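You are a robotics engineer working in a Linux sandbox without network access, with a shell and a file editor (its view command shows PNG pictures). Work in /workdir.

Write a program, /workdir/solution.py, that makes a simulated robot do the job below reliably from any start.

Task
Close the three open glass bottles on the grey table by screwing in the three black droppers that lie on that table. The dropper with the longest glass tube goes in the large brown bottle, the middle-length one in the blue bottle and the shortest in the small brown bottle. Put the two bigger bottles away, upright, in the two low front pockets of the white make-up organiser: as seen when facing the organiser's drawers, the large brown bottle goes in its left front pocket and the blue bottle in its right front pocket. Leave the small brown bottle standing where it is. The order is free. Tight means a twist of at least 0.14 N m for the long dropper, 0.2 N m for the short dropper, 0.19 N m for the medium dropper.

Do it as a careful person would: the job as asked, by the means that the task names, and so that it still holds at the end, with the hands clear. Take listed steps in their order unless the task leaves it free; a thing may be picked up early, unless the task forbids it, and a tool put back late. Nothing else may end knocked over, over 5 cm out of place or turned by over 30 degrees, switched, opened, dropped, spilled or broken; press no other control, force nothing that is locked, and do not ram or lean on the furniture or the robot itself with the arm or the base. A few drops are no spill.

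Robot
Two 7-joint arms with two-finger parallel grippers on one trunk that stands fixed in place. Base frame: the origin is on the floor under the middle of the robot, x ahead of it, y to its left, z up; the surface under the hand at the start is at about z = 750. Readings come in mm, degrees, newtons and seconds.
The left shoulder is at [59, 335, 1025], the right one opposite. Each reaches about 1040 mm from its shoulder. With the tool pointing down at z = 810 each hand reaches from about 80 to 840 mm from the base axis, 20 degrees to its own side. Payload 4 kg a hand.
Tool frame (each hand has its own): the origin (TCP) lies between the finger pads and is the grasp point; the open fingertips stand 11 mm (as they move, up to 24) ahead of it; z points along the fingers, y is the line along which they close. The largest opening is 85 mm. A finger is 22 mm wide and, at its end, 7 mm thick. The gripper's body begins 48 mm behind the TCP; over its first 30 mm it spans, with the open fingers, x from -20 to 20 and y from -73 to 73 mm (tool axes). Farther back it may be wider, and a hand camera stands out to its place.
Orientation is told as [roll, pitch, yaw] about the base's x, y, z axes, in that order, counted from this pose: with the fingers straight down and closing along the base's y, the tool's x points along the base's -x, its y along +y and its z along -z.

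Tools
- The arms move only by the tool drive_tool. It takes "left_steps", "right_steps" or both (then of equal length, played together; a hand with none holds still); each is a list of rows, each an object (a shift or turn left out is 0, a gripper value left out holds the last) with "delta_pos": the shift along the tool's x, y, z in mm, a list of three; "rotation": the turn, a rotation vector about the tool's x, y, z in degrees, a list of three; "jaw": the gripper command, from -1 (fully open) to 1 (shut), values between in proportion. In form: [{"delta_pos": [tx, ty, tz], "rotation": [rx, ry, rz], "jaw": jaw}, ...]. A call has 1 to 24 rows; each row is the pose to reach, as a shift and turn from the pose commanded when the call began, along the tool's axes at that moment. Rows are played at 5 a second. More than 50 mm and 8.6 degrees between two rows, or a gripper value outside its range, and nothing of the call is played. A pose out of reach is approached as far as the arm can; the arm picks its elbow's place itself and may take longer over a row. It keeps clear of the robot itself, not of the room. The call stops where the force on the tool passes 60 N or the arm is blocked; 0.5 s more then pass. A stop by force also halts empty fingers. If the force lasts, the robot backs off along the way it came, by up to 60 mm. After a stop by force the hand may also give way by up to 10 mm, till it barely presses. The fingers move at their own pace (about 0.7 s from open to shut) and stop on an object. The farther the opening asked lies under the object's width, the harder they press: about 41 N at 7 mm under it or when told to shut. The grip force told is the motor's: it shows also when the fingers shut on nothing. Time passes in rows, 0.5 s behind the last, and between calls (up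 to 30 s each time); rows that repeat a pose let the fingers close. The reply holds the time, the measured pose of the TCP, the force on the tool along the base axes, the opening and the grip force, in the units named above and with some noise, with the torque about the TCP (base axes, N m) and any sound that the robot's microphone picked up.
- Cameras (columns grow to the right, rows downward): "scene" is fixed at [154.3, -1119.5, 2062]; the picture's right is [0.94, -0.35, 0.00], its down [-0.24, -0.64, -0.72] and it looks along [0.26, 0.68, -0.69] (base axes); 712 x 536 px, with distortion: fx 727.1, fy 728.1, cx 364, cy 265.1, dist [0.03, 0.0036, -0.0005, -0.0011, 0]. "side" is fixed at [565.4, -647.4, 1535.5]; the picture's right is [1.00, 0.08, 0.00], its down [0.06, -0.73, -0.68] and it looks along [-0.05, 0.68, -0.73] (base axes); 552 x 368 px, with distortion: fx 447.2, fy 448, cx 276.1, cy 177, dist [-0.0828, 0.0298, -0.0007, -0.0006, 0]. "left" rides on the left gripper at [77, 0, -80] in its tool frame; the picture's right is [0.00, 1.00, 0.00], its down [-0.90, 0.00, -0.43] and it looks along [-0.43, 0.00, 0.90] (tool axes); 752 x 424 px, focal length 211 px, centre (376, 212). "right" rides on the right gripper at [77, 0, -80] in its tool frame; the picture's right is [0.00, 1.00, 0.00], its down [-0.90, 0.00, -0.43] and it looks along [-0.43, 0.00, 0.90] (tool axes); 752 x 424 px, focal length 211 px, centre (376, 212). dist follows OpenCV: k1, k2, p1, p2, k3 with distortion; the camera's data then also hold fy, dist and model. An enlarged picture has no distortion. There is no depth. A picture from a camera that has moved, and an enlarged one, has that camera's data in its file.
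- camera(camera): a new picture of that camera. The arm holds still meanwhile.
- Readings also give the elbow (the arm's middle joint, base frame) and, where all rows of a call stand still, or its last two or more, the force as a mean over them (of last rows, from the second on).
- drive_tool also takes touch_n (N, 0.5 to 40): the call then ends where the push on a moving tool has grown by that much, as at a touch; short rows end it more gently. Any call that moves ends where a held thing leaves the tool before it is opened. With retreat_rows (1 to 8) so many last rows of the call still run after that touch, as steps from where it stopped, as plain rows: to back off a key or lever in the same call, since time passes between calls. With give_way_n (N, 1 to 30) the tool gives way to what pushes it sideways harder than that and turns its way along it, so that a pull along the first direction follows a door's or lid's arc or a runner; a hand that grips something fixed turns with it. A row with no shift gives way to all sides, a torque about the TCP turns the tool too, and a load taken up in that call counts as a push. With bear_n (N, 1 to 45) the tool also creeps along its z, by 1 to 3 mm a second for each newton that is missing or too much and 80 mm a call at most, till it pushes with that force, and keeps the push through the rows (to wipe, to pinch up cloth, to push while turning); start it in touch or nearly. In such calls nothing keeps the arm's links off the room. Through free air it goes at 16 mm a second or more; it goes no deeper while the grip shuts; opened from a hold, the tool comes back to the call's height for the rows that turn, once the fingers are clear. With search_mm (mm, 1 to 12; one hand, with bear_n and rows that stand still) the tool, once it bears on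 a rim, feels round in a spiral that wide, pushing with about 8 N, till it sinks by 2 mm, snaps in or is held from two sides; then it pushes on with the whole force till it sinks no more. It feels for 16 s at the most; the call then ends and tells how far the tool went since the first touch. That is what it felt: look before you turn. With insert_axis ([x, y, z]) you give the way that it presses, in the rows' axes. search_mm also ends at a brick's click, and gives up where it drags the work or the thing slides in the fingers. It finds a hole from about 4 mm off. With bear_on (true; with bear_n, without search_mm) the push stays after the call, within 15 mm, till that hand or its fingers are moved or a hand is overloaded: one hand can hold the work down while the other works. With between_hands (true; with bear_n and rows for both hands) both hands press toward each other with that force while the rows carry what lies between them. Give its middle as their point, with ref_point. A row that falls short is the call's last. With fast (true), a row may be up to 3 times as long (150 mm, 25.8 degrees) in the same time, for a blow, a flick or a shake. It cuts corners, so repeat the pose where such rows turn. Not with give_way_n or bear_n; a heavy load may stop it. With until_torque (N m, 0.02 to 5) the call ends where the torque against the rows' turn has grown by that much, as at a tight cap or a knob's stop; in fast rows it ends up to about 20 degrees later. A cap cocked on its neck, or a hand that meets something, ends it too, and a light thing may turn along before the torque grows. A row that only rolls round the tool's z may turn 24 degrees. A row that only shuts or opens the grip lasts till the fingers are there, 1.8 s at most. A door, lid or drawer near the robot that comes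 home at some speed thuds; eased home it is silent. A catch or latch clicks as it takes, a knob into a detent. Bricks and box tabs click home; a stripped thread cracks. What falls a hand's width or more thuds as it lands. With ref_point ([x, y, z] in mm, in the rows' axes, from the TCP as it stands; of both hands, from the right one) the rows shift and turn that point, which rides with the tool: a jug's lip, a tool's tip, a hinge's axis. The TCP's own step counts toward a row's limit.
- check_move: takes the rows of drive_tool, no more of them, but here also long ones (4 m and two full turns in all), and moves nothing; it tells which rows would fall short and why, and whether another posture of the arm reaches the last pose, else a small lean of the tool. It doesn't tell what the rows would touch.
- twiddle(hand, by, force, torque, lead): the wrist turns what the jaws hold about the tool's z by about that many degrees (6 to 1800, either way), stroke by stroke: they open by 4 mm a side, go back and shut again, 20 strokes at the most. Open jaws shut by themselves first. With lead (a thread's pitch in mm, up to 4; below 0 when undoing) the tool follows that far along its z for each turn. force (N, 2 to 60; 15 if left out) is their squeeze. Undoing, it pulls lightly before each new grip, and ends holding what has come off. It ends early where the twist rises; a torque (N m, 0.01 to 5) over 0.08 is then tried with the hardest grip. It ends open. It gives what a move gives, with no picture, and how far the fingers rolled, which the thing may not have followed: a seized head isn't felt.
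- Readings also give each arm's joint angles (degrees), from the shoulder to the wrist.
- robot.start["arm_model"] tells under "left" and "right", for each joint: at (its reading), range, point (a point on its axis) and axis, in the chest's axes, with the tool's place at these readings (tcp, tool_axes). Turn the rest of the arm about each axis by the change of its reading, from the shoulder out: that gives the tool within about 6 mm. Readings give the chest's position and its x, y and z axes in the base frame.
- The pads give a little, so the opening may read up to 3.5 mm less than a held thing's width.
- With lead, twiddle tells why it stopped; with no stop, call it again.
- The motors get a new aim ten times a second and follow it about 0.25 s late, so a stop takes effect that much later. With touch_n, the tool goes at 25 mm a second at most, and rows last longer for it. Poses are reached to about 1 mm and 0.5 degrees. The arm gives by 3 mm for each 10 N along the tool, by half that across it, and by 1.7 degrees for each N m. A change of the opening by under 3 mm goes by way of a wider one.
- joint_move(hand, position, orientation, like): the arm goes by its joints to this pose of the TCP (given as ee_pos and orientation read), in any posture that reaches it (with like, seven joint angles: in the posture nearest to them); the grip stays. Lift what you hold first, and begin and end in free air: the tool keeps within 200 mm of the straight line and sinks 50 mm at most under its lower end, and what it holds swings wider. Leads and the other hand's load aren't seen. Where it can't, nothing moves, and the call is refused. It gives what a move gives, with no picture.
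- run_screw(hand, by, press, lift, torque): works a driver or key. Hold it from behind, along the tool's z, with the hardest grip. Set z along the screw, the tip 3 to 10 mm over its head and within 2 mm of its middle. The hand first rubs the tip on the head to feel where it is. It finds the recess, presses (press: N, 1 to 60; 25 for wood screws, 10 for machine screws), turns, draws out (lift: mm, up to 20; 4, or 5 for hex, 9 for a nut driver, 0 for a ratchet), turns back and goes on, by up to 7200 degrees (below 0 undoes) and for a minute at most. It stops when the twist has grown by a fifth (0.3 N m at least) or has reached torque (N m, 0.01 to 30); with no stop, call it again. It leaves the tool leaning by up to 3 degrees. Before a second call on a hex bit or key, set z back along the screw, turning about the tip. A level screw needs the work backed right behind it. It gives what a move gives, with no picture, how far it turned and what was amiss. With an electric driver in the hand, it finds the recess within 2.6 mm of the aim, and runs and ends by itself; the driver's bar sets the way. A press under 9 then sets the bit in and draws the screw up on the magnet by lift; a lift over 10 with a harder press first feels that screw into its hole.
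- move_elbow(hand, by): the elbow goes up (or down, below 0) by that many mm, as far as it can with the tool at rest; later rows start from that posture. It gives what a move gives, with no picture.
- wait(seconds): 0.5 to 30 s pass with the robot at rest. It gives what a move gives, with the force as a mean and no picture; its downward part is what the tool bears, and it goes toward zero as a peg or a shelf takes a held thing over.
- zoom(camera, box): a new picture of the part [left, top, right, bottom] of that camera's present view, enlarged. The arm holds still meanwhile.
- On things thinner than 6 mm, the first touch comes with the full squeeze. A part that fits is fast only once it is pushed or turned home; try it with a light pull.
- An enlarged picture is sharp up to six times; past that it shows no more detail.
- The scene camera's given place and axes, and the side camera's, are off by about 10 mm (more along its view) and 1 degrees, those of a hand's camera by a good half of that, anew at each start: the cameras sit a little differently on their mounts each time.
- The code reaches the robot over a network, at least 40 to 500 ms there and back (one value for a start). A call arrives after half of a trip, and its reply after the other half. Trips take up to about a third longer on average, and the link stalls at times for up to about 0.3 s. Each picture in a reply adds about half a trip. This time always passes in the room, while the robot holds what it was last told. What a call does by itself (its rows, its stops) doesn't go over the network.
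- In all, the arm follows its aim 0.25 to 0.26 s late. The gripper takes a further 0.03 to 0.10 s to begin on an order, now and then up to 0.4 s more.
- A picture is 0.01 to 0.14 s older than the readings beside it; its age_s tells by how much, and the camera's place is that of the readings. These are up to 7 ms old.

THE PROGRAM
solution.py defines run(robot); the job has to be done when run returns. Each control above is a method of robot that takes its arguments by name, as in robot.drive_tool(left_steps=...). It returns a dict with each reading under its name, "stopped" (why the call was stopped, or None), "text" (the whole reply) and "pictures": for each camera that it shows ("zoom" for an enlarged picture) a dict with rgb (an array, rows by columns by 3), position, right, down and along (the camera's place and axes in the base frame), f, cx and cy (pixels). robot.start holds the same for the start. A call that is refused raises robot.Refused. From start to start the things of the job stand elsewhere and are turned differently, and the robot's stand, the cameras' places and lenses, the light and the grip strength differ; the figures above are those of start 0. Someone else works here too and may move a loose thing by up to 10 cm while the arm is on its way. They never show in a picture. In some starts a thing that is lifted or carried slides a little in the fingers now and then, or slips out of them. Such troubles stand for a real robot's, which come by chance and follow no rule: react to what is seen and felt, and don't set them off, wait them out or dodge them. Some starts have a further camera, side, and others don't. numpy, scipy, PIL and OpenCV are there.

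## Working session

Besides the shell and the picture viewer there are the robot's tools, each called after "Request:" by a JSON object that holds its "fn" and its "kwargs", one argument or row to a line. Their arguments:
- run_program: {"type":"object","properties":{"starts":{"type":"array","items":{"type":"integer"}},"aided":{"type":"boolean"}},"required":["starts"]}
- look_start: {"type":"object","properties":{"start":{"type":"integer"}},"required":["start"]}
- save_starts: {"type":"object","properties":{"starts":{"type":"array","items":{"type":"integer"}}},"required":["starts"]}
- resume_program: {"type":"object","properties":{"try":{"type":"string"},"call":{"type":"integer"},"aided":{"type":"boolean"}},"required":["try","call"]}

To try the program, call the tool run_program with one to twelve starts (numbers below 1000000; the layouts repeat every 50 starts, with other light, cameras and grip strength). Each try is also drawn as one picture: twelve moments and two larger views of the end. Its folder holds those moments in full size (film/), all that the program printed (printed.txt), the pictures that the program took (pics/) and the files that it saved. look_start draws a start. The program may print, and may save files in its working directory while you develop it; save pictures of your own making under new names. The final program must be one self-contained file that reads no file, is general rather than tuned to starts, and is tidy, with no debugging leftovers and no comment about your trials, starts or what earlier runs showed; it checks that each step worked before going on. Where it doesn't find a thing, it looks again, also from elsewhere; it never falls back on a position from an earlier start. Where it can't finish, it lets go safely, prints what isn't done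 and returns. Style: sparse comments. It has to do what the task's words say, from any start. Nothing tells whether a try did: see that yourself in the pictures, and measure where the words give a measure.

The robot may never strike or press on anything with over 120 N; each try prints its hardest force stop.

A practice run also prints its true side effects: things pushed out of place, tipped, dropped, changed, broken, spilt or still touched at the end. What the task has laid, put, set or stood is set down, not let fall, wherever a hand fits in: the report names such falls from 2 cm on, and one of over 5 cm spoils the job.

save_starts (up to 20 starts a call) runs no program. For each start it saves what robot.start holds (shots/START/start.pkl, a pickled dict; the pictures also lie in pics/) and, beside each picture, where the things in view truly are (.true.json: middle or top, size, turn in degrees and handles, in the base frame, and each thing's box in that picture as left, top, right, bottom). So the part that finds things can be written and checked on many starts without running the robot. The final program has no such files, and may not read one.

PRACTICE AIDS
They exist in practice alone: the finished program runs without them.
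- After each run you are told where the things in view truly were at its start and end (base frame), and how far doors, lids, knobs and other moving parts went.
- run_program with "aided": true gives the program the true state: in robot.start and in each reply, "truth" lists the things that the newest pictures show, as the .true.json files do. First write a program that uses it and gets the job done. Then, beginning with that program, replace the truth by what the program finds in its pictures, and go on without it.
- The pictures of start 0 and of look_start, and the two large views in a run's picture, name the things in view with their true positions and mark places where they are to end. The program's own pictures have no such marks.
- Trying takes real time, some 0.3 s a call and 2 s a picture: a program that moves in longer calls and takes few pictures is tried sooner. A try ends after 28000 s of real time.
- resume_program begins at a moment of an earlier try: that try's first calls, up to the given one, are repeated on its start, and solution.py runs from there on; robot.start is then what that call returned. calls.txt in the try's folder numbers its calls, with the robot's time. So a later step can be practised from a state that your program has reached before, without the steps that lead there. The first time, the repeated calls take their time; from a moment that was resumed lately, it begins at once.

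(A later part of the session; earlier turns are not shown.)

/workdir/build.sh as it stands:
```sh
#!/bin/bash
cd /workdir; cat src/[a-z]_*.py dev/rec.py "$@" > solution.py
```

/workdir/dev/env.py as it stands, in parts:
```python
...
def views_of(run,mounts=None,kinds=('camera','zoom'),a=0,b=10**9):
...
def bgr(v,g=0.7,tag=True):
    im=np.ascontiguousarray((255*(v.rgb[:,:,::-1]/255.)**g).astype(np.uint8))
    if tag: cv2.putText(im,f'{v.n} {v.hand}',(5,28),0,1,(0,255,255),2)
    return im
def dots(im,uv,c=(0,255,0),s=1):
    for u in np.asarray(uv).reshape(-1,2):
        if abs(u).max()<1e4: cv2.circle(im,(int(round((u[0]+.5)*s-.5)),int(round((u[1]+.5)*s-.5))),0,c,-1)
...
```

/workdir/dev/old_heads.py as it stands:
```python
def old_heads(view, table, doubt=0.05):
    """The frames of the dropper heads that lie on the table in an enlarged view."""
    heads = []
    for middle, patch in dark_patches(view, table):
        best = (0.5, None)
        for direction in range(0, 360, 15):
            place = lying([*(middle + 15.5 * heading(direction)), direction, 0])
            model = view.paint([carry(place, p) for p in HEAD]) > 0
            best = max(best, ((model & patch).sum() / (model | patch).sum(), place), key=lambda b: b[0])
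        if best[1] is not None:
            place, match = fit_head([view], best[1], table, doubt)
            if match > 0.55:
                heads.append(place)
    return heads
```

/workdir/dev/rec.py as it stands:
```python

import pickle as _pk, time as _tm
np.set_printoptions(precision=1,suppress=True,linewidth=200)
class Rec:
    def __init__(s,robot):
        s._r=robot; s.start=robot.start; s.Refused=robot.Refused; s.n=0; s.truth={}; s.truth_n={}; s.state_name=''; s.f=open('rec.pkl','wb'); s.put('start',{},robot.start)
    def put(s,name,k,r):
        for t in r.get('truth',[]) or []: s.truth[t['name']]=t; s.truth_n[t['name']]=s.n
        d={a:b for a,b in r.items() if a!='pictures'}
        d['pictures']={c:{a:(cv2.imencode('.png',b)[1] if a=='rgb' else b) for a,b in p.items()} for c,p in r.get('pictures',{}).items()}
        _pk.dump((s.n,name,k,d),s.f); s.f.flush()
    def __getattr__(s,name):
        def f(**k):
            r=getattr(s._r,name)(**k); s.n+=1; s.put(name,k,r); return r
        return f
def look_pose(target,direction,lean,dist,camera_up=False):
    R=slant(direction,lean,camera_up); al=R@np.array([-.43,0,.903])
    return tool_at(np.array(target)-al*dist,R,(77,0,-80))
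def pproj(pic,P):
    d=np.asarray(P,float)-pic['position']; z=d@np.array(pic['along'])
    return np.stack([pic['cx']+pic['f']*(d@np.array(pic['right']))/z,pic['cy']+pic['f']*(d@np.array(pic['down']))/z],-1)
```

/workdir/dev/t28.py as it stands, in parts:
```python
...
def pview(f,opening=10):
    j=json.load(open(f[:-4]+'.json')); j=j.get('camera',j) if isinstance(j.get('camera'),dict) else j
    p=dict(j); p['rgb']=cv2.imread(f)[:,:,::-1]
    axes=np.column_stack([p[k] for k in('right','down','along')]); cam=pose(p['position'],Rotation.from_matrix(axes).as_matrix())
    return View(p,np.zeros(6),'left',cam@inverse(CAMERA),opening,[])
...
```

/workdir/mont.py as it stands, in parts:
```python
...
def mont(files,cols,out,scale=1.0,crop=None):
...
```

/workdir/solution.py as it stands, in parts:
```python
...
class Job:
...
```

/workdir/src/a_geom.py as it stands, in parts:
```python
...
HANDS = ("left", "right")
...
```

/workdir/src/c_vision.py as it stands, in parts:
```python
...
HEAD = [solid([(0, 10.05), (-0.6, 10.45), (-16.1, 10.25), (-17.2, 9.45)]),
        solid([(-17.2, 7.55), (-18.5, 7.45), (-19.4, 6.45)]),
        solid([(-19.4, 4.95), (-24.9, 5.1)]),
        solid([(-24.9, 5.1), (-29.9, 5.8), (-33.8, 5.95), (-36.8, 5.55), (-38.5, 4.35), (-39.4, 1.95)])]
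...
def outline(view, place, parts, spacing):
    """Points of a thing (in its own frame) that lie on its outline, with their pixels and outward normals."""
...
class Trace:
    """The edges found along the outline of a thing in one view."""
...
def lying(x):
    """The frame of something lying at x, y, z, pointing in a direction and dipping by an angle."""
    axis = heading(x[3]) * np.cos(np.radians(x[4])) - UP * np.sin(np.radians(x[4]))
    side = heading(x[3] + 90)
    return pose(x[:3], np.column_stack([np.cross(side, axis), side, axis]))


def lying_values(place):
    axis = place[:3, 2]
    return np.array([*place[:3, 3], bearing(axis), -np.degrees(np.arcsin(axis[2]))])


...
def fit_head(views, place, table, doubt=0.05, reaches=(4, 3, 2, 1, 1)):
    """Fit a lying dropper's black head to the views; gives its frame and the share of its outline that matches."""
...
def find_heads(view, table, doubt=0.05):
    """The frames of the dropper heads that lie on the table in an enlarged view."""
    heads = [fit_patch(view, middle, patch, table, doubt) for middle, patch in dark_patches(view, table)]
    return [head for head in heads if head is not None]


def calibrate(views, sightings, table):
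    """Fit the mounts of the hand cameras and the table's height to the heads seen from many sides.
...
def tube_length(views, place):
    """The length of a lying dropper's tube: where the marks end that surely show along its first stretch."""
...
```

Request:
{"fn": "run_program", "kwargs": {
  "starts": [142,100,101,102,103,104,105,106,107,108]
}}

```text
start 142: the program ran to its end; ended at 983 s after 543 calls; force stops 0; side effects: none; picture: runs/037_start142/film.png
truly, at the start (base frame, mm): large dropper bottle middle [647.0, 102.0, 805.0], turned 98.0 degrees; lavender bottle middle [612.0, -151.0, 789.0], turned 160.0 degrees; slim dropper bottle middle [643.0, -29.0, 779.0], turned 7.0 degrees; organiser left front pocket top [794.0, 53.0, 757.0], turned -90.0 degrees; organiser right front pocket top [794.0, -216.0, 757.0], turned -90.0 degrees; long dropper middle [546.0, 110.0, 758.0], turned -90.0 degrees; medium dropper middle [530.0, -230.0, 760.0], turned -90.0 degrees; short dropper middle [584.0, -35.0, 761.0], turned 165.0 degrees; perfume cap middle [799.0, -65.0, 909.0], turned -82.0 degrees; perfume bottle middle [799.0, -65.0, 861.0], turned -82.0 degrees; organiser lid middle [828.0, -81.0, 870.0], turned to -0.0 degrees (shut 0.0, open 67.0); swivel mirror middle [881.0, -81.0, 988.0], turned to 124.1 degrees (shut 0.0, open 180.0); organiser top drawer middle [831.0, -81.0, 830.0], slid to 0.0 (shut 0.0, open 140.0); make-up organiser middle [840.0, -82.0, 879.0], turned -90.0 degrees; organiser bottom drawer middle [831.0, -81.0, 773.0], slid to 0.0 (shut 0.0, open 140.0)
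truly, at the end (base frame, mm): large dropper bottle middle [793.0, 57.0, 812.0], turned 98.0 degrees; lavender bottle middle [793.0, -217.0, 796.0], turned 158.0 degrees; slim dropper bottle middle [643.0, -28.0, 779.0], turned 5.0 degrees; organiser left front pocket top [794.0, 53.0, 757.0], turned -90.0 degrees; organiser right front pocket top [794.0, -215.0, 757.0], turned -90.0 degrees
truly, parts that move: organiser lid turns from 0 (shut) to 67 (open) degrees: -0 at the start, -0 to -0 on the way, -0 at the end; swivel mirror turns from 0 (shut) to 180 (open) degrees: 124.1 at the start, 124.1 to 124.2 on the way, 124.2 at the end; organiser top drawer slides from 0 (shut) to 140 (open) mm: 0 at the start, 0 to 0 on the way, 0 at the end; organiser bottom drawer slides from 0 (shut) to 140 (open) mm: 0 at the start, 0 to 0 on the way, 0 at the end
The large brown bottle is closed with the long dropper, to a twist of 0.34 N m.
The blue bottle is closed with the medium dropper, to a twist of 0.31 N m.
Setback: the short dropper is not where it was
The small brown bottle is closed with the short dropper, to a twist of 0.33 N m.
Done: all three bottles are closed and in their places.

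start 100: the program ran to its end; ended at 862 s after 518 calls; force stops 0; side effects: none; picture: runs/037_start100/film.png
truly, at the start (base frame, mm): large dropper bottle middle [701.0, 87.0, 805.0], turned -22.0 degrees; lavender bottle middle [655.0, -124.0, 789.0], turned -72.0 degrees; slim dropper bottle middle [686.0, -44.0, 779.0], turned 50.0 degrees; medium dropper middle [479.0, -180.0, 760.0], turned -90.0 degrees; long dropper middle [496.0, 160.0, 758.0], turned -90.0 degrees; short dropper middle [534.0, 15.0, 761.0], turned 165.0 degrees
truly, at the end (base frame, mm): large dropper bottle middle [809.0, 71.0, 812.0], turned -23.0 degrees; lavender bottle middle [810.0, -205.0, 796.0], turned -73.0 degrees; slim dropper bottle middle [687.0, -44.0, 779.0], turned 50.0 degrees; organiser right front pocket top [809.0, -202.0, 757.0], turned -90.0 degrees; glass stirring rod middle [565.0, -700.0, 753.0], turned -82.0 degrees
truly, parts that move: organiser lid turns from 0 (shut) to 67 (open) degrees: -0 at the start, -0 to -0 on the way, -0 at the end; organiser top drawer slides from 0 (shut) to 140 (open) mm: 0 at the start, 0 to 0 on the way, 0 at the end; swivel mirror turns from 0 (shut) to 180 (open) degrees: 124.1 at the start, 124.1 to 124.2 on the way, 124.2 at the end; organiser bottom drawer slides from 0 (shut) to 140 (open) mm: 0 at the start, 0 to 0 on the way, 0 at the end; oil pump slides from 0 (shut) to 15 (open) mm: -0 at the start, -0 to -0 on the way, -0 at the end
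The large brown bottle is closed with the long dropper, to a twist of 0.35 N m.
The blue bottle is closed with the medium dropper, to a twist of 0.30 N m.
The small brown bottle is closed with the short dropper, to a twist of 0.35 N m.
Done: all three bottles are closed and in their places.

start 101: the program ran to its end; ended at 922 s after 552 calls; force stops 0; side effects: none; picture: runs/037_start101/film.png
truly, at the start (base frame, mm): large dropper bottle middle [729.0, 129.0, 805.0], turned 31.0 degrees; lavender bottle middle [669.0, -105.0, 789.0], turned 110.0 degrees; slim dropper bottle middle [726.0, 61.0, 779.0], turned -20.0 degrees; medium dropper middle [529.0, -230.0, 760.0], turned -90.0 degrees; long dropper middle [546.0, 110.0, 758.0], turned -90.0 degrees; short dropper middle [584.0, -35.0, 761.0], turned 165.0 degrees
truly, at the end (base frame, mm): large dropper bottle middle [859.0, 157.0, 812.0], turned 30.0 degrees; lavender bottle middle [859.0, -115.0, 796.0], turned 111.0 degrees; slim dropper bottle middle [728.0, 60.0, 779.0], turned -25.0 degrees; organiser left front pocket top [859.0, 154.0, 757.0], turned -90.0 degrees; organiser right front pocket top [859.0, -115.0, 757.0], turned -90.0 degrees
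truly, parts that move: organiser lid turns from 0 (shut) to 67 (open) degrees: -0 at the start, -0 to -0 on the way, -0 at the end; organiser top drawer slides from 0 (shut) to 140 (open) mm: 0 at the start, 0 to 0 on the way, 0 at the end; swivel mirror turns from 0 (shut) to 180 (open) degrees: 124.1 at the start, 124.1 to 124.2 on the way, 124.2 at the end; organiser bottom drawer slides from 0 (shut) to 140 (open) mm: 0 at the start, 0 to 0 on the way, 0 at the end; oil pump slides from 0 (shut) to 15 (open) mm: -0 at the start, -0 to -0 on the way, -0 at the end
The large brown bottle is closed with the long dropper, to a twist of 0.26 N m.
The blue bottle is closed with the medium dropper, to a twist of 0.29 N m.
The small brown bottle is closed with the short dropper, to a twist of 0.32 N m.
Done: all three bottles are closed and in their places.

start 102: the program ran to its end; ended at 1005 s after 584 calls; force stops 0; side effects: none; picture: runs/037_start102/film.png
truly, at the start (base frame, mm): large dropper bottle middle [789.0, -14.0, 805.0], turned 14.0 degrees; lavender bottle middle [741.0, -254.0, 789.0], turned 139.0 degrees; slim dropper bottle middle [797.0, -136.0, 779.0], turned -37.0 degrees; organiser left front pocket top [909.0, -47.0, 757.0], turned -90.0 degrees; organiser right front pocket top [909.0, -316.0, 757.0], turned -90.0 degrees; long dropper middle [596.0, 110.0, 758.0], turned -90.0 degrees; short dropper middle [634.0, -35.0, 761.0], turned 165.0 degrees; medium dropper middle [579.0, -230.0, 760.0], turned -90.0 degrees
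truly, at the end (base frame, mm): large dropper bottle middle [907.0, -42.0, 812.0], turned 7.0 degrees; lavender bottle middle [907.0, -317.0, 796.0], turned 142.0 degrees; slim dropper bottle middle [797.0, -137.0, 779.0], turned -43.0 degrees; organiser right front pocket top [909.0, -316.0, 757.0], turned -90.0 degrees
truly, parts that move: organiser lid turns from 0 (shut) to 67 (open) degrees: -0 at the start, -0 to -0 on the way, -0 at the end; organiser top drawer slides from 0 (shut) to 140 (open) mm: 0 at the start, 0 to 0 on the way, 0 at the end; swivel mirror turns from 0 (shut) to 180 (open) degrees: 124.1 at the start, 124.1 to 124.2 on the way, 124.2 at the end; organiser bottom drawer slides from 0 (shut) to 140 (open) mm: 0 at the start, 0 to 0 on the way, 0 at the end
The large brown bottle is closed with the long dropper, to a twist of 0.27 N m.
The blue bottle is closed with the medium dropper, to a twist of 0.35 N m.
The small brown bottle is closed with the short dropper, to a twist of 0.32 N m.
Done: all three bottles are closed and in their places.

start 103: the program ran to its end; ended at 1075 s after 551 calls; force stops 0; side effects: none; picture: runs/037_start103/film.png
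truly, at the start (base frame, mm): large dropper bottle middle [722.0, 151.0, 805.0], turned -70.0 degrees; lavender bottle middle [705.0, -117.0, 789.0], turned 29.0 degrees; slim dropper bottle middle [726.0, 28.0, 779.0], turned -20.0 degrees; organiser left front pocket top [859.0, 121.0, 757.0], turned -90.0 degrees; long dropper middle [546.0, 110.0, 758.0], turned -90.0 degrees; medium dropper middle [529.0, -230.0, 760.0], turned -90.0 degrees; short dropper middle [584.0, -35.0, 761.0], turned 165.0 degrees
truly, at the end (base frame, mm): large dropper bottle middle [859.0, 123.0, 812.0], turned -71.0 degrees; lavender bottle middle [860.0, -149.0, 796.0], turned 28.0 degrees; slim dropper bottle middle [726.0, 27.0, 779.0], turned -24.0 degrees; organiser left front pocket top [859.0, 121.0, 757.0], turned -90.0 degrees; organiser right front pocket top [859.0, -148.0, 757.0], turned -90.0 degrees
truly, parts that move: organiser lid turns from 0 (shut) to 67 (open) degrees: -0 at the start, -0 to -0 on the way, -0 at the end; organiser top drawer slides from 0 (shut) to 140 (open) mm: 0 at the start, 0 to 0 on the way, 0 at the end; organiser bottom drawer slides from 0 (shut) to 140 (open) mm: 0 at the start, 0 to 0 on the way, 0 at the end; swivel mirror turns from 0 (shut) to 180 (open) degrees: 124.1 at the start, 124.1 to 124.2 on the way, 124.2 at the end; oil pump slides from 0 (shut) to 15 (open) mm: -0 at the start, -0 to -0 on the way, -0 at the end
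The large brown bottle is closed with the long dropper, to a twist of 0.24 N m.
The blue bottle is closed with the medium dropper, to a twist of 0.29 N m.
The small brown bottle is closed with the short dropper, to a twist of 0.32 N m.
Done: all three bottles are closed and in their places.

start 104: the program ran to its end; ended at 1101 s after 616 calls; force stops 0; side effects: none; picture: runs/037_start104/film.png
truly, at the start (base frame, mm): large dropper bottle middle [740.0, 11.0, 805.0], turned -3.0 degrees; lavender bottle middle [704.0, -199.0, 789.0], turned 51.0 degrees; slim dropper bottle middle [726.0, -112.0, 779.0], turned -20.0 degrees; organiser right front pocket top [859.0, -289.0, 757.0], turned -90.0 degrees; long dropper middle [546.0, 160.0, 758.0], turned -90.0 degrees; short dropper middle [584.0, 15.0, 761.0], turned 165.0 degrees; medium dropper middle [529.0, -180.0, 760.0], turned -90.0 degrees
truly, at the end (base frame, mm): large dropper bottle middle [860.0, -16.0, 812.0], turned -4.0 degrees; lavender bottle middle [859.0, -291.0, 796.0], turned 47.0 degrees; slim dropper bottle middle [727.0, -113.0, 779.0], turned -24.0 degrees; organiser right front pocket top [859.0, -289.0, 757.0], turned -90.0 degrees
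truly, parts that move: organiser lid turns from 0 (shut) to 67 (open) degrees: -0 at the start, -0 to -0 on the way, -0 at the end; organiser top drawer slides from 0 (shut) to 140 (open) mm: 0 at the start, 0 to 0 on the way, 0 at the end; swivel mirror turns from 0 (shut) to 180 (open) degrees: 124.1 at the start, 124.1 to 124.2 on the way, 124.2 at the end; organiser bottom drawer slides from 0 (shut) to 140 (open) mm: 0 at the start, 0 to 0 on the way, 0 at the end; oil pump slides from 0 (shut) to 15 (open) mm: -0 at the start, -0 to -0 on the way, -0 at the end
The large brown bottle is closed with the long dropper, to a twist of 0.26 N m.
The blue bottle is closed with the medium dropper, to a twist of 0.29 N m.
The small brown bottle is closed with the short dropper, to a twist of 0.32 N m.
Done: all three bottles are closed and in their places.

start 105: the program ran to its end; ended at 1049 s after 560 calls; force stops 0; side effects: none; picture: runs/037_start105/film.png
truly, at the start (base frame, mm): large dropper bottle middle [672.0, 110.0, 805.0], turned 93.0 degrees; lavender bottle middle [654.0, -39.0, 789.0], turned 44.0 degrees; slim dropper bottle middle [694.0, 57.0, 779.0], turned -3.0 degrees; medium dropper middle [480.0, -180.0, 760.0], turned -90.0 degrees; long dropper middle [496.0, 160.0, 758.0], turned -90.0 degrees; short dropper middle [534.0, 15.0, 761.0], turned 165.0 degrees
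truly, at the end (base frame, mm): large dropper bottle middle [808.0, 176.0, 812.0], turned 92.0 degrees; lavender bottle middle [810.0, -98.0, 796.0], turned 44.0 degrees; slim dropper bottle middle [695.0, 58.0, 779.0], turned -4.0 degrees; organiser right front pocket top [809.0, -96.0, 757.0], turned -90.0 degrees; glass stirring rod middle [565.0, -700.0, 753.0], turned -82.0 degrees
truly, parts that move: organiser lid turns from 0 (shut) to 67 (open) degrees: -0 at the start, -0 to -0 on the way, -0 at the end; organiser top drawer slides from 0 (shut) to 140 (open) mm: 0 at the start, 0 to 0 on the way, 0 at the end; swivel mirror turns from 0 (shut) to 180 (open) degrees: 124.1 at the start, 124.1 to 124.2 on the way, 124.2 at the end; organiser bottom drawer slides from 0 (shut) to 140 (open) mm: 0 at the start, 0 to 0 on the way, 0 at the end; oil pump slides from 0 (shut) to 15 (open) mm: -0 at the start, -0 to -0 on the way, -0 at the end
The large brown bottle is closed with the long dropper, to a twist of 0.31 N m.
The blue bottle is closed with the medium dropper, to a twist of 0.31 N m.
The small brown bottle is closed with the short dropper, to a twist of 0.31 N m.
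Done: all three bottles are closed and in their places.

start 106: the program ran to its end; ended at 2725 s after 1390 calls; force stops 0; side effects: none; picture: runs/037_start106/film.png
truly, at the start (base frame, mm): large dropper bottle middle [731.0, 102.0, 805.0], turned 55.0 degrees; lavender bottle middle [690.0, -163.0, 789.0], turned 26.0 degrees; slim dropper bottle middle [711.0, -54.0, 779.0], turned -33.0 degrees; organiser right front pocket top [859.0, -215.0, 757.0], turned -90.0 degrees; long dropper middle [546.0, 210.0, 758.0], turned -90.0 degrees; medium dropper middle [530.0, -130.0, 760.0], turned -90.0 degrees; short dropper middle [584.0, 65.0, 761.0], turned 165.0 degrees
truly, at the end (base frame, mm): large dropper bottle middle [731.0, 101.0, 805.0], turned 55.0 degrees; lavender bottle middle [692.0, -170.0, 789.0], turned 22.0 degrees; slim dropper bottle middle [710.0, -55.0, 779.0], turned -33.0 degrees; organiser right front pocket top [859.0, -215.0, 757.0], turned -90.0 degrees; glass stirring rod middle [615.0, -650.0, 753.0], turned -82.0 degrees
truly, parts that move: organiser lid turns from 0 (shut) to 67 (open) degrees: -0 at the start, -0 to -0 on the way, -0 at the end; organiser top drawer slides from 0 (shut) to 140 (open) mm: 0 at the start, 0 to 0 on the way, 0 at the end; swivel mirror turns from 0 (shut) to 180 (open) degrees: 124.1 at the start, 124.1 to 124.1 on the way, 124.1 at the end; organiser bottom drawer slides from 0 (shut) to 140 (open) mm: 0 at the start, 0 to 0 on the way, 0 at the end
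Setback: the long dropper is not where it was
Setback: the long dropper is not where it was
Setback: the tube of the long dropper does not show above the bottle
Setback: the long dropper is not where it was
Setback: the blue bottle is not where it was
Setback: the small brown bottle is not where it was
Setback: the medium dropper is not where it was
Setback: the medium dropper is not where it was
The small brown bottle is closed with the short dropper, to a twist of 0.32 N m.
Setback: the long dropper is not where it was
Setback: the tube of the long dropper does not show above the bottle
Setback: the blue bottle is not where it was
Setback: the small brown bottle is not where it was
Setback: the tube of the medium dropper does not go into the bottle
Setback: the tube of the medium dropper does not go into the bottle
Setback: the tube of the medium dropper does not go into the bottle
Setback: the tube of the medium dropper does not go into the bottle
Not done: the large brown bottle is not closed; the large brown bottle was not seen standing in its place; the blue bottle is not closed; the blue bottle was not seen standing in its place.

start 107: the program ran to its end; ended at 1069 s after 558 calls; force stops 0; side effects: none; picture: runs/037_start107/film.png
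truly, at the start (base frame, mm): large dropper bottle middle [734.0, 79.0, 805.0], turned -77.0 degrees; lavender bottle middle [709.0, -128.0, 789.0], turned 126.0 degrees; slim dropper bottle middle [726.0, 12.0, 779.0], turned -20.0 degrees; organiser right front pocket top [859.0, -164.0, 757.0], turned -90.0 degrees; long dropper middle [546.0, 110.0, 758.0], turned -90.0 degrees; medium dropper middle [529.0, -230.0, 760.0], turned -90.0 degrees; short dropper middle [584.0, -35.0, 761.0], turned 165.0 degrees; perfume cap middle [863.0, -13.0, 909.0], turned -82.0 degrees; perfume bottle middle [863.0, -13.0, 861.0], turned -82.0 degrees
truly, at the end (base frame, mm): large dropper bottle middle [857.0, 108.0, 812.0], turned -78.0 degrees; lavender bottle middle [859.0, -165.0, 796.0], turned 126.0 degrees; slim dropper bottle middle [727.0, 11.0, 779.0], turned -24.0 degrees; organiser right front pocket top [859.0, -164.0, 757.0], turned -90.0 degrees
truly, parts that move: organiser lid turns from 0 (shut) to 67 (open) degrees: -0 at the start, -0 to -0 on the way, -0 at the end; organiser top drawer slides from 0 (shut) to 140 (open) mm: 0 at the start, 0 to 0 on the way, 0 at the end; swivel mirror turns from 0 (shut) to 180 (open) degrees: 124.1 at the start, 124.1 to 124.2 on the way, 124.2 at the end; organiser bottom drawer slides from 0 (shut) to 140 (open) mm: 0 at the start, 0 to 0 on the way, 0 at the end; oil pump slides from 0 (shut) to 15 (open) mm: -0 at the start, -0 to -0 on the way, -0 at the end
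The large brown bottle is closed with the long dropper, to a twist of 0.27 N m.
The blue bottle is closed with the medium dropper, to a twist of 0.29 N m.
The small brown bottle is closed with the short dropper, to a twist of 0.30 N m.
Done: all three bottles are closed and in their places.

start 108: the program ran to its end; ended at 1260 s after 611 calls; force stops 0; side effects: none; picture: runs/037_start108/film.png
truly, at the start (base frame, mm): large dropper bottle middle [659.0, 258.0, 805.0], turned 49.0 degrees; lavender bottle middle [630.0, 11.0, 789.0], turned -90.0 degrees; slim dropper bottle middle [665.0, 179.0, 779.0], turned -168.0 degrees; long dropper middle [496.0, 210.0, 758.0], turned -90.0 degrees; medium dropper middle [480.0, -130.0, 760.0], turned -90.0 degrees; short dropper middle [534.0, 65.0, 761.0], turned 165.0 degrees; perfume cap middle [814.0, 146.0, 909.0], turned -82.0 degrees; perfume bottle middle [814.0, 146.0, 861.0], turned -82.0 degrees; organiser lid middle [843.0, 130.0, 870.0], turned to -0.0 degrees (shut 0.0, open 67.0)
truly, at the end (base frame, mm): large dropper bottle middle [808.0, 266.0, 812.0], turned 46.0 degrees; lavender bottle middle [810.0, -8.0, 796.0], turned -94.0 degrees; slim dropper bottle middle [665.0, 179.0, 779.0], turned -174.0 degrees; glass stirring rod middle [565.0, -650.0, 753.0], turned -82.0 degrees
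truly, parts that move: organiser lid turns from 0 (shut) to 67 (open) degrees: -0 at the start, -0 to -0 on the way, -0 at the end; organiser top drawer slides from 0 (shut) to 140 (open) mm: 0 at the start, 0 to 0 on the way, 0 at the end; swivel mirror turns from 0 (shut) to 180 (open) degrees: 124.1 at the start, 124.1 to 124.2 on the way, 124.2 at the end; organiser bottom drawer slides from 0 (shut) to 140 (open) mm: 0 at the start, 0 to 0 on the way, 0 at the end; oil pump slides from 0 (shut) to 15 (open) mm: -0 at the start, -0 to -0 on the way, -0 at the end
The large brown bottle is closed with the long dropper, to a twist of 0.24 N m.
Setback: the large brown bottle slid in the fingers, and was set down on the way
The blue bottle is closed with the medium dropper, to a twist of 0.29 N m.
The small brown bottle is closed with the short dropper, to a twist of 0.32 N m.
Done: all three bottles are closed and in their places.
```

```bash
cd /workdir && ./build.sh dev/x_j.py && cat >> solution.py <<'EOF'

Job.work = lambda self: None
EOF
echo ok
```

```text
ok
```

Request:
{"fn": "run_program", "kwargs": {
  "starts": [106],
  "aided": true
}}

```text
start 106: the program ran to its end; ended at 176 s after 88 calls; force stops 0; side effects: none; picture: runs/038_start106/film.png
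truly, at the start (base frame, mm): large dropper bottle middle [731.0, 102.0, 805.0], turned 55.0 degrees; lavender bottle middle [690.0, -163.0, 789.0], turned 26.0 degrees; slim dropper bottle middle [711.0, -54.0, 779.0], turned -33.0 degrees; organiser right front pocket top [859.0, -215.0, 757.0], turned -90.0 degrees; long dropper middle [546.0, 210.0, 758.0], turned -90.0 degrees; medium dropper middle [530.0, -130.0, 760.0], turned -90.0 degrees; short dropper middle [584.0, 65.0, 761.0], turned 165.0 degrees
truly, at the end (base frame, mm): large dropper bottle middle [731.0, 102.0, 805.0], turned 55.0 degrees; lavender bottle middle [690.0, -163.0, 789.0], turned 26.0 degrees; slim dropper bottle middle [711.0, -54.0, 779.0], turned -33.0 degrees; organiser right front pocket top [859.0, -215.0, 757.0], turned -90.0 degrees; long dropper middle [546.0, 210.0, 758.0], turned -90.0 degrees; glass stirring rod middle [615.0, -650.0, 753.0], turned -82.0 degrees; medium dropper middle [530.0, -130.0, 760.0], turned -90.0 degrees
truly, parts that move: organiser lid turns from 0 (shut) to 67 (open) degrees: -0 at the start, -0 to -0 on the way, -0 at the end; organiser top drawer slides from 0 (shut) to 140 (open) mm: 0 at the start, 0 to 0 on the way, 0 at the end; swivel mirror turns from 0 (shut) to 180 (open) degrees: 124.1 at the start, 124.1 to 124.1 on the way, 124.1 at the end; organiser bottom drawer slides from 0 (shut) to 140 (open) mm: 0 at the start, 0 to 0 on the way, 0 at the end
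88 176s END [(False, False), (False, False), (False, True)]
```

```bash
cd /workdir && cp dev/final_v3.py solution.py; cut -c1-220 runs/038_start106/log.txt
```

```text
10 28s   spot large brown bottle left [730.  100.3 750. ] 61.2 |T10 [731.0, 102.0, 805.0] y55.0 t0
11 28s   spot blue bottle left [ 689.4 -162.4  750. ] 66.6 |T11 [690.0, -163.0, 789.0] y26.0 t0
12 28s   spot small brown bottle left [710.6 -54.2 750. ] 71.2 |T12 [711.0, -54.0, 779.0] y-33.0 t0
79 146s tubes [57.  89.5 36.5]
84 156s   spot large brown bottle right [731.3 102.3 750. ] 65.4 |T84 [731.0, 102.0, 805.0] y55.0 t0
85 156s   spot blue bottle right [ 690.  -162.8  750. ] 62.8 |T85 [690.0, -163.0, 789.0] y26.0 t0
86 156s   spot small brown bottle right [711.1 -53.8 750. ] 67.1 |T86 [711.0, -54.0, 779.0] y-33.0 t0
86 156s survey left=[ 2.7 -1.6 -5.9 -0.4 -0.4 -0.4] right=[1.  2.4 9.  0.3 0.1 0.3] 750.0 [814.2 -78.8 750. ]
Not done: the large brown bottle is not closed; the large brown bottle was not seen standing in its place; the blue bottle is not closed; the blue bottle was not seen standing in its place; the small brown bottle is not 
88 176s END [(False, False), (False, False), (False, True)]
```

```bash
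cd /workdir && for r in 037 038; do awk '{printf "%s:%s ", $1, substr($4,1,1)}' runs/${r}_start106/calls.txt | cut -c1-760; echo; done; ls runs/037_start106/pics | grep png | head -75 | tr '\n' ' ' | sed 's/.png//g'; cat runs/037_start106/pics/016_zoom.json | head -c 600
```

```text
1:j 2:j 3:d 4:d 5:j 6:j 7:w 8:c 9:z 10:z 11:z 12:z 13:z 14:z 15:j 16:w 17:c 18:z 19:z 20:z 21:z 22:z 23:z 24:j 25:w 26:z 27:z 28:z 29:z 30:j 31:w 32:z 33:z 34:z 35:z 36:j 37:w 38:z 39:z 40:j 41:w 42:z 43:z 44:j 45:j 46:w 47:z 48:z 49:j 50:j 51:j 52:w 53:z 54:z 55:z 56:z 57:j 58:w 59:z 60:z 61:z 62:z 63:j 64:w 65:z 66:z 67:j 68:w 69:z 70:z 71:j 72:j 73:j 74:j 75:w 76:z 77:z 78:j 79:w 80:c 81:z 82:z 83:z 84:z 85:j 86:j 87:d 88:j 89:j 90:w 91:c 92:w 93:w 94:z 95:j 96:j 97:j 98:j 99:w 100:c 101:z 102:z 103:z 104:z 105:z 106:z 107:z 108:z 109:z 110:z 111:z 112:j 113:w 114:c 115:z 116:z 117:z 118:z 119:z 120:z 121:z 122:z 123:z 124:j 125:d 126:j 127:j 128:w 129:c 130:w 131:w 132:z 133:d 134:w 135:w 136:z 137:d 138:d 139:j 140:j 141:j 142:j 143:w 144:c 145:

1:j 2:j 3:d 4:d 5:j 6:j 7:w 8:c 9:z 10:z 11:z 12:z 13:z 14:z 15:z 16:j 17:w 18:c 19:z 20:z 21:z 22:z 23:z 24:z 25:z 26:j 27:w 28:z 29:z 30:z 31:z 32:j 33:w 34:z 35:z 36:z 37:z 38:j 39:w 40:z 41:z 42:j 43:w 44:z 45:z 46:j 47:j 48:w 49:z 50:z 51:j 52:j 53:j 54:w 55:z 56:z 57:z 58:z 59:j 60:w 61:z 62:z 63:z 64:z 65:j 66:w 67:z 68:z 69:j 70:w 71:z 72:z 73:j 74:j 75:j 76:j 77:w 78:z 79:z 80:j 81:w 82:c 83:z 84:z 85:z 86:z 87:j 88:j 

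000_left 000_right 000_scene 000_side 011_left 012_zoom 013_zoom 014_zoom 015_zoom 017_zoom 018_zoom 022_left 023_zoom 024_zoom 025_zoom 026_zoom 027_zoom 028_zoom 032_zoom 033_zoom 034_zoom 035_zoom 040_zoom 041_zoom 042_zoom 043_zoom 047_zoom 048_zoom 052_zoom 053_zoom 058_zoom 059_zoom 067_zoom 068_zoom 069_zoom 070_zoom 074_zoom 075_zoom 076_zoom 077_zoom 081_zoom 082_zoom 086_zoom 087_zoom 094_zoom 095_zoom 099_right 1000_zoom 1001_zoom 1002_zoom 1003_zoom 1009_left 100_zoom 1012_zoom 1016_zoom 101_zoom 102_zoom 1034_right 1036_zoom 1039_zoom 103_zoom 1043_zoom 1046_zoom 1049_zoom 1052_zoom 1059_zoom 1062_zoom 1065_zoom 1074_zoom 1077_zoom 1081_zoom 112_right 1133_left 1134_zoom 1135_zoom cat: runs/037_start106/pics/016_zoom.json: No such file or directory
```

```bash
cd /workdir && cat > dev/t35.py <<'EOF'
exec(open('/workdir/dev/t28.py').read().split("if __name__")[0])
exec(open('/workdir/dev/old_heads.py').read())
M={h:np.zeros(6) for h in HANDS}; ims=[]; S={}
for n in (32,33,34,35,40,41,42,43,47,48,52,53,58,59,67,68,69,70,74,75,76,77,81,82,86,87,94,95):
    v=pview(f'/workdir/runs/037_start106/pics/{n:03d}_zoom.png'); v.n=n; v.hand='left' if n<60 else 'right'; v.mount=M[v.hand]
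    H=find_heads(v,750,3.0); O=old_heads(v,750,3.0)
    tube=n in(33,35,41,43,68,70,75,77)
    if tube: continue
    print(n,v.hand,round(v.f),[(lying_values(h).round(1).tolist(),round(Trace(v,h,HEAD,'dark',1).match,2)) for h in H],len(O))
    im=bgr(v)
    for h in H: dots(im,outline(v,h,HEAD,2)[1]); S.setdefault(int(round(h[1,3]/140+.45)),{})[v]=h
    ims.append(im[:,170:590])
mont(ims,7,'v/a.png',0.52)
S=list(S.values())
t,H,m=calibrate([v for s in S for v in s],S,750.)
print(t,M,[lying_values(h) for h in H],{v.n:round(x,2) for v,x in m.items()})
EOF
python dev/t35.py
```

```text
32 left 1258 [([521.3, 209.9, 756.8, -0.4, 3.8], np.float64(0.92))] 1
34 left 1258 [([583.7, 63.5, 755.1, -106.1, -0.9], np.float64(0.88))] 1
40 left 781 [([523.3, 208.5, 759.3, 0.0, 5.5], np.float64(0.92))] 1
42 left 1161 [([587.5, 62.6, 757.1, -106.6, -0.3], np.float64(0.81))] 1
47 left 1259 [([518.0, 211.3, 756.3, -0.2, 4.4], np.float64(0.85))] 1
48 left 1268 [([580.2, 64.8, 756.2, -105.4, -1.4], np.float64(0.82))] 1
52 left 1258 [([521.2, 211.3, 759.1, -1.4, 2.0], np.float64(0.81))] 1
53 left 1124 [([584.1, 66.7, 751.9, -105.7, 1.8], np.float64(0.92))] 1
58 left 1090 [] 0
59 left 1241 [([582.9, 64.7, 756.9, -105.9, -0.5], np.float64(0.94))] 1
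67 right 1258 [([517.2, -133.8, 763.8, -0.8, 0.6], np.float64(0.91))] 1
69 right 1259 [([580.9, 63.3, 767.3, -105.3, 0.1], np.float64(0.84))] 1
74 right 784 [([511.8, -130.8, 765.1, -0.5, 0.1], np.float64(0.89))] 1
76 right 1161 [([575.1, 62.5, 764.8, -105.6, -0.1], np.float64(0.83))] 1
81 right 1259 [([524.5, -128.0, 766.0, 0.0, 0.5], np.float64(0.91))] 1
82 right 1241 [([587.9, 67.7, 766.3, -105.9, 1.3], np.float64(0.92))] 1
86 right 1268 [([519.6, -129.7, 767.8, 0.5, -0.3], np.float64(0.9))] 1
87 right 1268 [([582.5, 65.6, 768.9, -104.8, 0.2], np.float64(0.94))] 1
94 right 769 [] 0
95 right 1183 [([582.2, 63.1, 768.8, -105.0, 0.9], np.float64(0.75))] 1
749.657222004103 {'left': array([ 2.58, -1.35, -4.73, -0.24, -0.29, -0.84]), 'right': array([-1.84,  1.64,  8.68,  0.1 ,  0.79, -0.07])} [array([519.11, 209.89, 760.54,   0.28,   4.42]), array([ 583.37,   64.51,  760.74, -104.86,    0.19]), array([ 521.45, -129.42,  760.65,    0.7 ,   -1.57]), array([ 520.96, -130.77,  760.7 ,    0.19,    0.13])] {32: np.float64(0.84), 40: np.float64(0.8), 47: np.float64(0.84), 52: np.float64(0.89), 34: np.float64(0.78), 42: np.float64(0.77), 48: np.float64(0.82), 53: np.float64(0.91), 59: np.float64(0.93), 69: np.float64(0.49), 76: np.float64(0.71), 82: np.float64(0.84), 87: np.float64(0.42), 95: np.float64(0.72), 67: np.float64(0.89), 74: np.float64(0.89), 81: np.float64(0.39), 86: np.float64(0.87)}
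```

View /workdir/v/a.png

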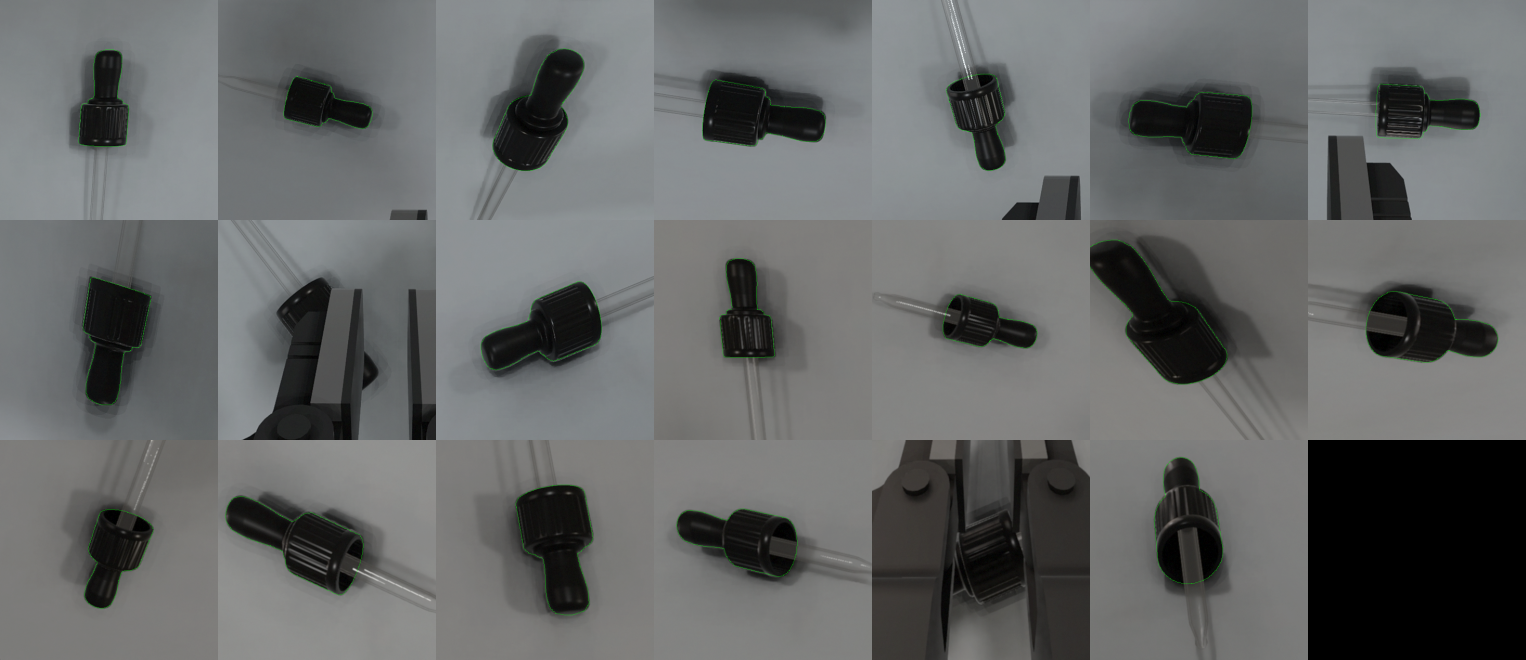

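```bash
cd /workdir && cat > dev/t36.py <<'EOF'
exec(open('/workdir/dev/t28.py').read().split("if __name__")[0])
def collect():
    M={h:np.zeros(6) for h in HANDS}; S={}
    for n in (32,34,40,42,47,48,52,53,58,59,67,69,74,76,81,82,86,87,94,95):
        v=pview(f'/workdir/runs/037_start106/pics/{n:03d}_zoom.png'); v.n=n; v.hand='left' if n<60 else 'right'; v.mount=M[v.hand]
        for h in find_heads(v,750,3.0): S.setdefault(int(h[1,3]>0)+int(h[1,3]>140),{})[v]=h
    return M,list(S.values())
M,S=collect()
t,H,m=calibrate([v for s in S for v in s],S,750.)
print(round(t,2),M,[lying_values(h) for h in H],{v.n:round(float(x),2) for v,x in m.items()})
ims=[]
for n in (17,18,23,24,25,26,27,28,100,101,102,103,112,116):
  for f in glob.glob(f'/workdir/runs/037_start106/pics/{n:03d}_*.png'):
    v=pview(f); v.n=n; im=bgr(v); Hs=find_heads(v,750,3.0) if 'zoom' in f else []
    for h in Hs: dots(im,outline(v,h,HEAD,2)[1])
    print(n,[lying_values(h).round(1).tolist() for h in Hs]); ims.append(im)
mont(ims,5,'v/a.png',0.4)
EOF
python dev/t36.py; ls runs/037_start106/pics | grep png | grep -E '^1[0-3][0-9]_' | tr '\n' ' '
```

```text
749.71 {'left': array([ 2.48, -1.37, -5.34, -0.26, -0.27, -0.83]), 'right': array([ 0.74,  2.07,  9.04,  0.22,  0.16, -0.16])} [array([518.98, 210.03, 760.57,   0.14,   4.08]), array([ 583.5 ,   64.25,  760.7 , -104.81,    0.23]), array([ 520.96, -130.3 ,  760.85,    0.18,   -0.1 ])] {32: 0.88, 40: 0.78, 47: 0.86, 52: 0.89, 34: 0.84, 42: 0.79, 48: 0.83, 53: 0.92, 59: 0.95, 69: 0.83, 76: 0.62, 82: 0.54, 87: 0.86, 95: 0.74, 67: 0.8, 74: 0.87, 81: 0.24, 86: 0.8}
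17 [[520.3, -130.8, 754.6, -0.0, -0.7]]
18 []
23 []
24 [[520.2, -130.6, 754.8, -0.1, -0.8]]
25 [[522.1, 210.2, 757.5, -1.2, 3.8]]
26 []
27 []
28 [[584.6, 64.2, 756.2, -105.4, 1.0]]
100 []
101 []
102 []
103 []
112 []
116 [[511.8, -131.5, 761.7, -0.2, -0.7]]
100_zoom.png 101_zoom.png 102_zoom.png 103_zoom.png 112_right.png 116_zoom.png 123_left.png 124_zoom.png 125_zoom.png 127_zoom.png 128_zoom.png 129_zoom.png 130_zoom.png 131_zoom.png 132_zoom.png 133_zoom.png 134_zoom.png 135_zoom.png 139_left.png 
```

View /workdir/v/a.png

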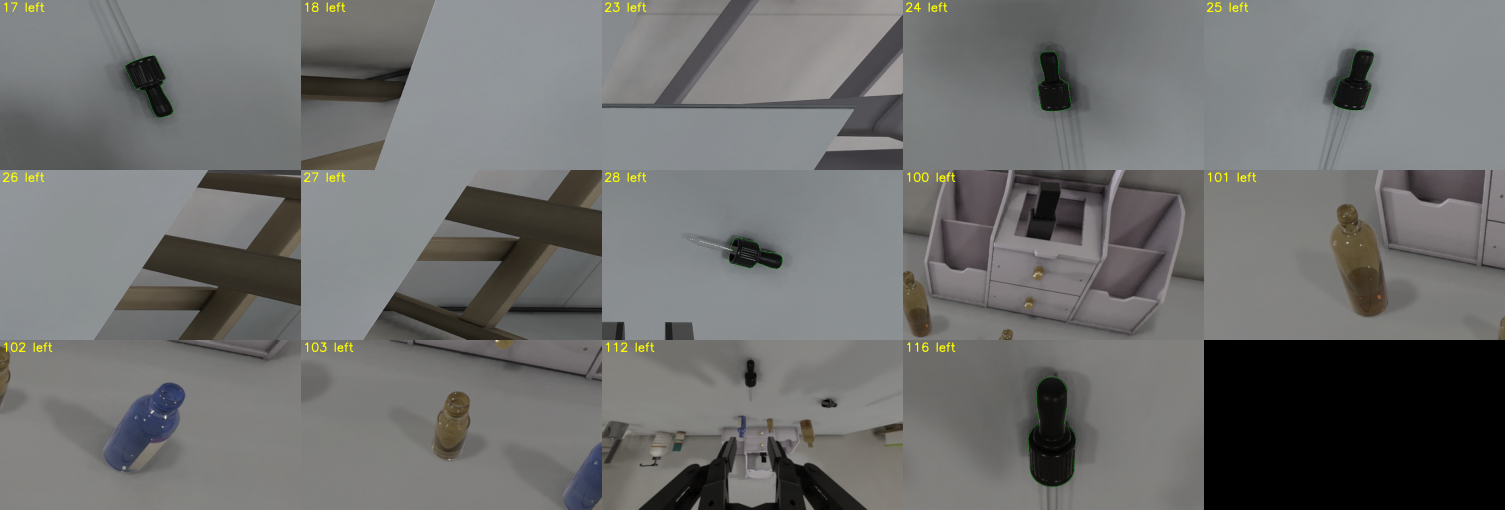

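```bash
cd /workdir && tr -d ' \n' < runs/037_start106/pics/081_zoom.json | cut -c1-500; echo; cat > dev/t37.py <<'EOF'
exec(open('/workdir/dev/t36.py').read().split("M,S=collect()")[0])
M,S=collect(); t=750.
def tubes(H):
    out=[]
    for h,ns in zip(H,((33,41),(35,43,70,77),(68,75))):
        V=[]
        for n in ns:
            v=pview(f'/workdir/runs/037_start106/pics/{n:03d}_zoom.png'); v.mount=M['left' if n<60 else 'right']; V.append(v)
        out.append(float(tube_length(V,h)))
    return out
for r in range(2):
    t,H,m=calibrate([v for s in S for v in s],S,t)
    print('round',r,round(t,2),M,[lying_values(h) for h in H],{v.n:round(float(x),2) for v,x in m.items()},tubes(H))
    if r==0:
        for h,s in zip(H,S):
            for v in s:
                p,q=fit_head([v],h,t,0.05,(2,1,1)); print('  ',v.n,lying_values(p)-lying_values(h),round(q,2))
    S=[{v:p for v,p in s.items() if m[v]>0.4} or s for s in S]
EOF
python dev/t37.py
```

```text
{"position":[620.9,-13.5,997.1],"right":[0.1717,-0.9851,-0.0009],"down":[-0.8886,-0.1553,0.4317],"along":[-0.4254,-0.0733,-0.9021],"f":1258.7,"cx":-57.0,"cy":137.4,"age_s":0.044}

round 0 749.71 {'left': array([ 2.48, -1.37, -5.34, -0.26, -0.27, -0.83]), 'right': array([ 0.74,  2.07,  9.04,  0.22,  0.16, -0.16])} [array([518.98, 210.03, 760.57,   0.14,   4.08]), array([ 583.5 ,   64.25,  760.7 , -104.81,    0.23]), array([ 520.96, -130.3 ,  760.85,    0.18,   -0.1 ])] {32: 0.88, 40: 0.78, 47: 0.86, 52: 0.89, 34: 0.84, 42: 0.79, 48: 0.83, 53: 0.92, 59: 0.95, 69: 0.83, 76: 0.62, 82: 0.54, 87: 0.86, 95: 0.74, 67: 0.8, 74: 0.87, 81: 0.24, 86: 0.8} [88.0, 36.5, 57.0]
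   32 [ 0.2   0.08  0.13  0.23 -0.72] 0.93
   40 [-0.45 -0.29  0.13 -0.09  0.9 ] 0.9
   47 [0.13 0.01 0.14 0.18 0.08] 0.82
   52 [ 0.09 -0.01  0.14  0.28  0.12] 0.72
   34 [-0.13  0.1   0.01 -0.5  -1.35] 0.88
   42 [ 0.51 -0.37  0.02 -0.2  -0.76] 0.77
   48 [ 0.01 -0.05 -0.    0.12 -1.41] 0.84
   53 [-0.01  0.07 -0.   -0.14 -0.38] 0.89
   59 [-0.04  0.02  0.04  0.16  0.13] 0.93
   69 [ 0.05  0.1  -0.01 -0.38 -0.47] 0.81
   76 [-0.6  -0.53  0.01 -0.59 -0.38] 0.82
   82 [-0.26  0.7  -0.02 -0.6   0.39] 0.88
   87 [ 0.11 -0.22 -0.   -0.12 -0.42] 0.91
   95 [-0.02 -0.28  0.01 -0.11  0.48] 0.74
   67 [ 0.21 -0.03 -0.15  0.45 -1.2 ] 0.82
   74 [-0.12 -0.12 -0.04 -0.24  0.1 ] 0.87
   81 [ 0.27  1.24 -0.17  0.38 -0.47] 0.86
   86 [ 0.22 -0.05 -0.16  0.69 -1.01] 0.87
round 1 747.77 {'left': array([ 2.92, -4.37, -5.59, -0.75, -0.44, -0.1 ]), 'right': array([ 2.51,  2.52, 21.64,  0.38,  0.32, -0.7 ])} [array([519.65, 210.69, 758.75,  -0.69,   3.74]), array([ 582.15,   63.6 ,  758.8 , -106.49,    0.1 ]), array([ 523.08, -128.04,  758.77,    7.23,   -0.92])] {32: 0.91, 40: 0.67, 47: 0.82, 52: 0.71, 34: 0.91, 42: 0.78, 48: 0.4, 53: 0.7, 59: 0.27, 69: 0.39, 76: 0.16, 82: 0.06, 87: 0.11, 95: 0.13, 67: 0.15, 74: 0.03, 86: 0.2} [88.5, 35.5, 58.5]
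```

```bash
cd /workdir && cat > dev/t38.py <<'EOF'
exec(open('/workdir/dev/t36.py').read().split("M,S=collect()")[0])
M,S=collect()
M['left'][:]=[2.7,-1.6,-5.9,-0.4,-0.4,-0.4]; M['right'][:]=[1.,2.4,9.,0.3,0.1,0.3]
for s,h in zip(S,([519,210,760.8,0,4],[583.5,64.3,761,-105,0],[521,-130.3,761,0,0])):
    for v in s:
        p,q=fit_head([v],lying(h),750,0.05,(3,2,1,1)); print('  ',v.n,lying_values(p),round(q,2))
V,mm,tr=views_of('038_start106',kinds=('zoom',),a=28,b=79)
for v in V:
    if v.n in(28,44,55,67,68): print(v.n,v.given[:3,3],v.state[v.hand+'_ee_pos'])
for n in (32,52,67,81): print(n,pview(f'/workdir/runs/037_start106/pics/{n:03d}_zoom.png').given[:3,3])
EOF
python dev/t38.py
```

```text
   32 [519.98 210.22 761.     0.02   3.75] 0.93
   40 [519.04 210.   761.01  -0.74   4.34] 0.89
   47 [519.3  210.5  761.01  -0.21   4.03] 0.82
   52 [519.46 210.65 761.01  -0.27   3.83] 0.77
   34 [ 583.22   63.86  761.   -105.67   -0.77] 0.86
   42 [ 582.91   63.74  761.01 -105.62   -0.32] 0.78
   48 [ 582.74   64.03  760.99 -105.12   -0.82] 0.8
   53 [ 582.94   64.14  760.99 -105.4    -0.01] 0.91
   59 [ 582.55   64.37  761.03 -105.17    0.41] 0.94
   69 [ 584.14   64.36  760.98 -105.6    -0.22] 0.84
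   76 [ 583.8    64.03  761.01 -105.47    0.32] 0.83
   82 [ 584.08   64.25  760.97 -105.83    0.29] 0.88
   87 [ 584.36   63.5   760.99 -105.31    0.09] 0.91
   95 [ 584.33   63.28  761.   -105.33    0.85] 0.75
   67 [ 520.39 -129.65  760.99   -0.55    0.79] 0.75
   74 [ 519.82 -129.31  760.99   -0.57    0.39] 0.89
   81 [ 520.57 -129.18  760.97   -0.03   -0.56] 0.88
   86 [ 520.23 -130.22  760.97    0.66   -1.8 ] 0.82
28 [ 512.46  145.53 1058.86] [574.4, 145.5, 966.7]
44 [548.52  77.16 980.07] [548.8, 154.3, 900.2]
55 [ 511.    -25.41 1055.95] [573.1, -25.8, 963.9]
67 [619.99 -14.05 997.43] [544.3, -27.4, 917.3]
68 [619.99 -14.05 997.43] [544.3, -27.4, 917.3]
32 [ 511.   145.6 1058.4]
52 [547.8  77.4 979.7]
67 [ 511.4  -25.7 1056.7]
81 [620.9 -13.5 997.1]
```

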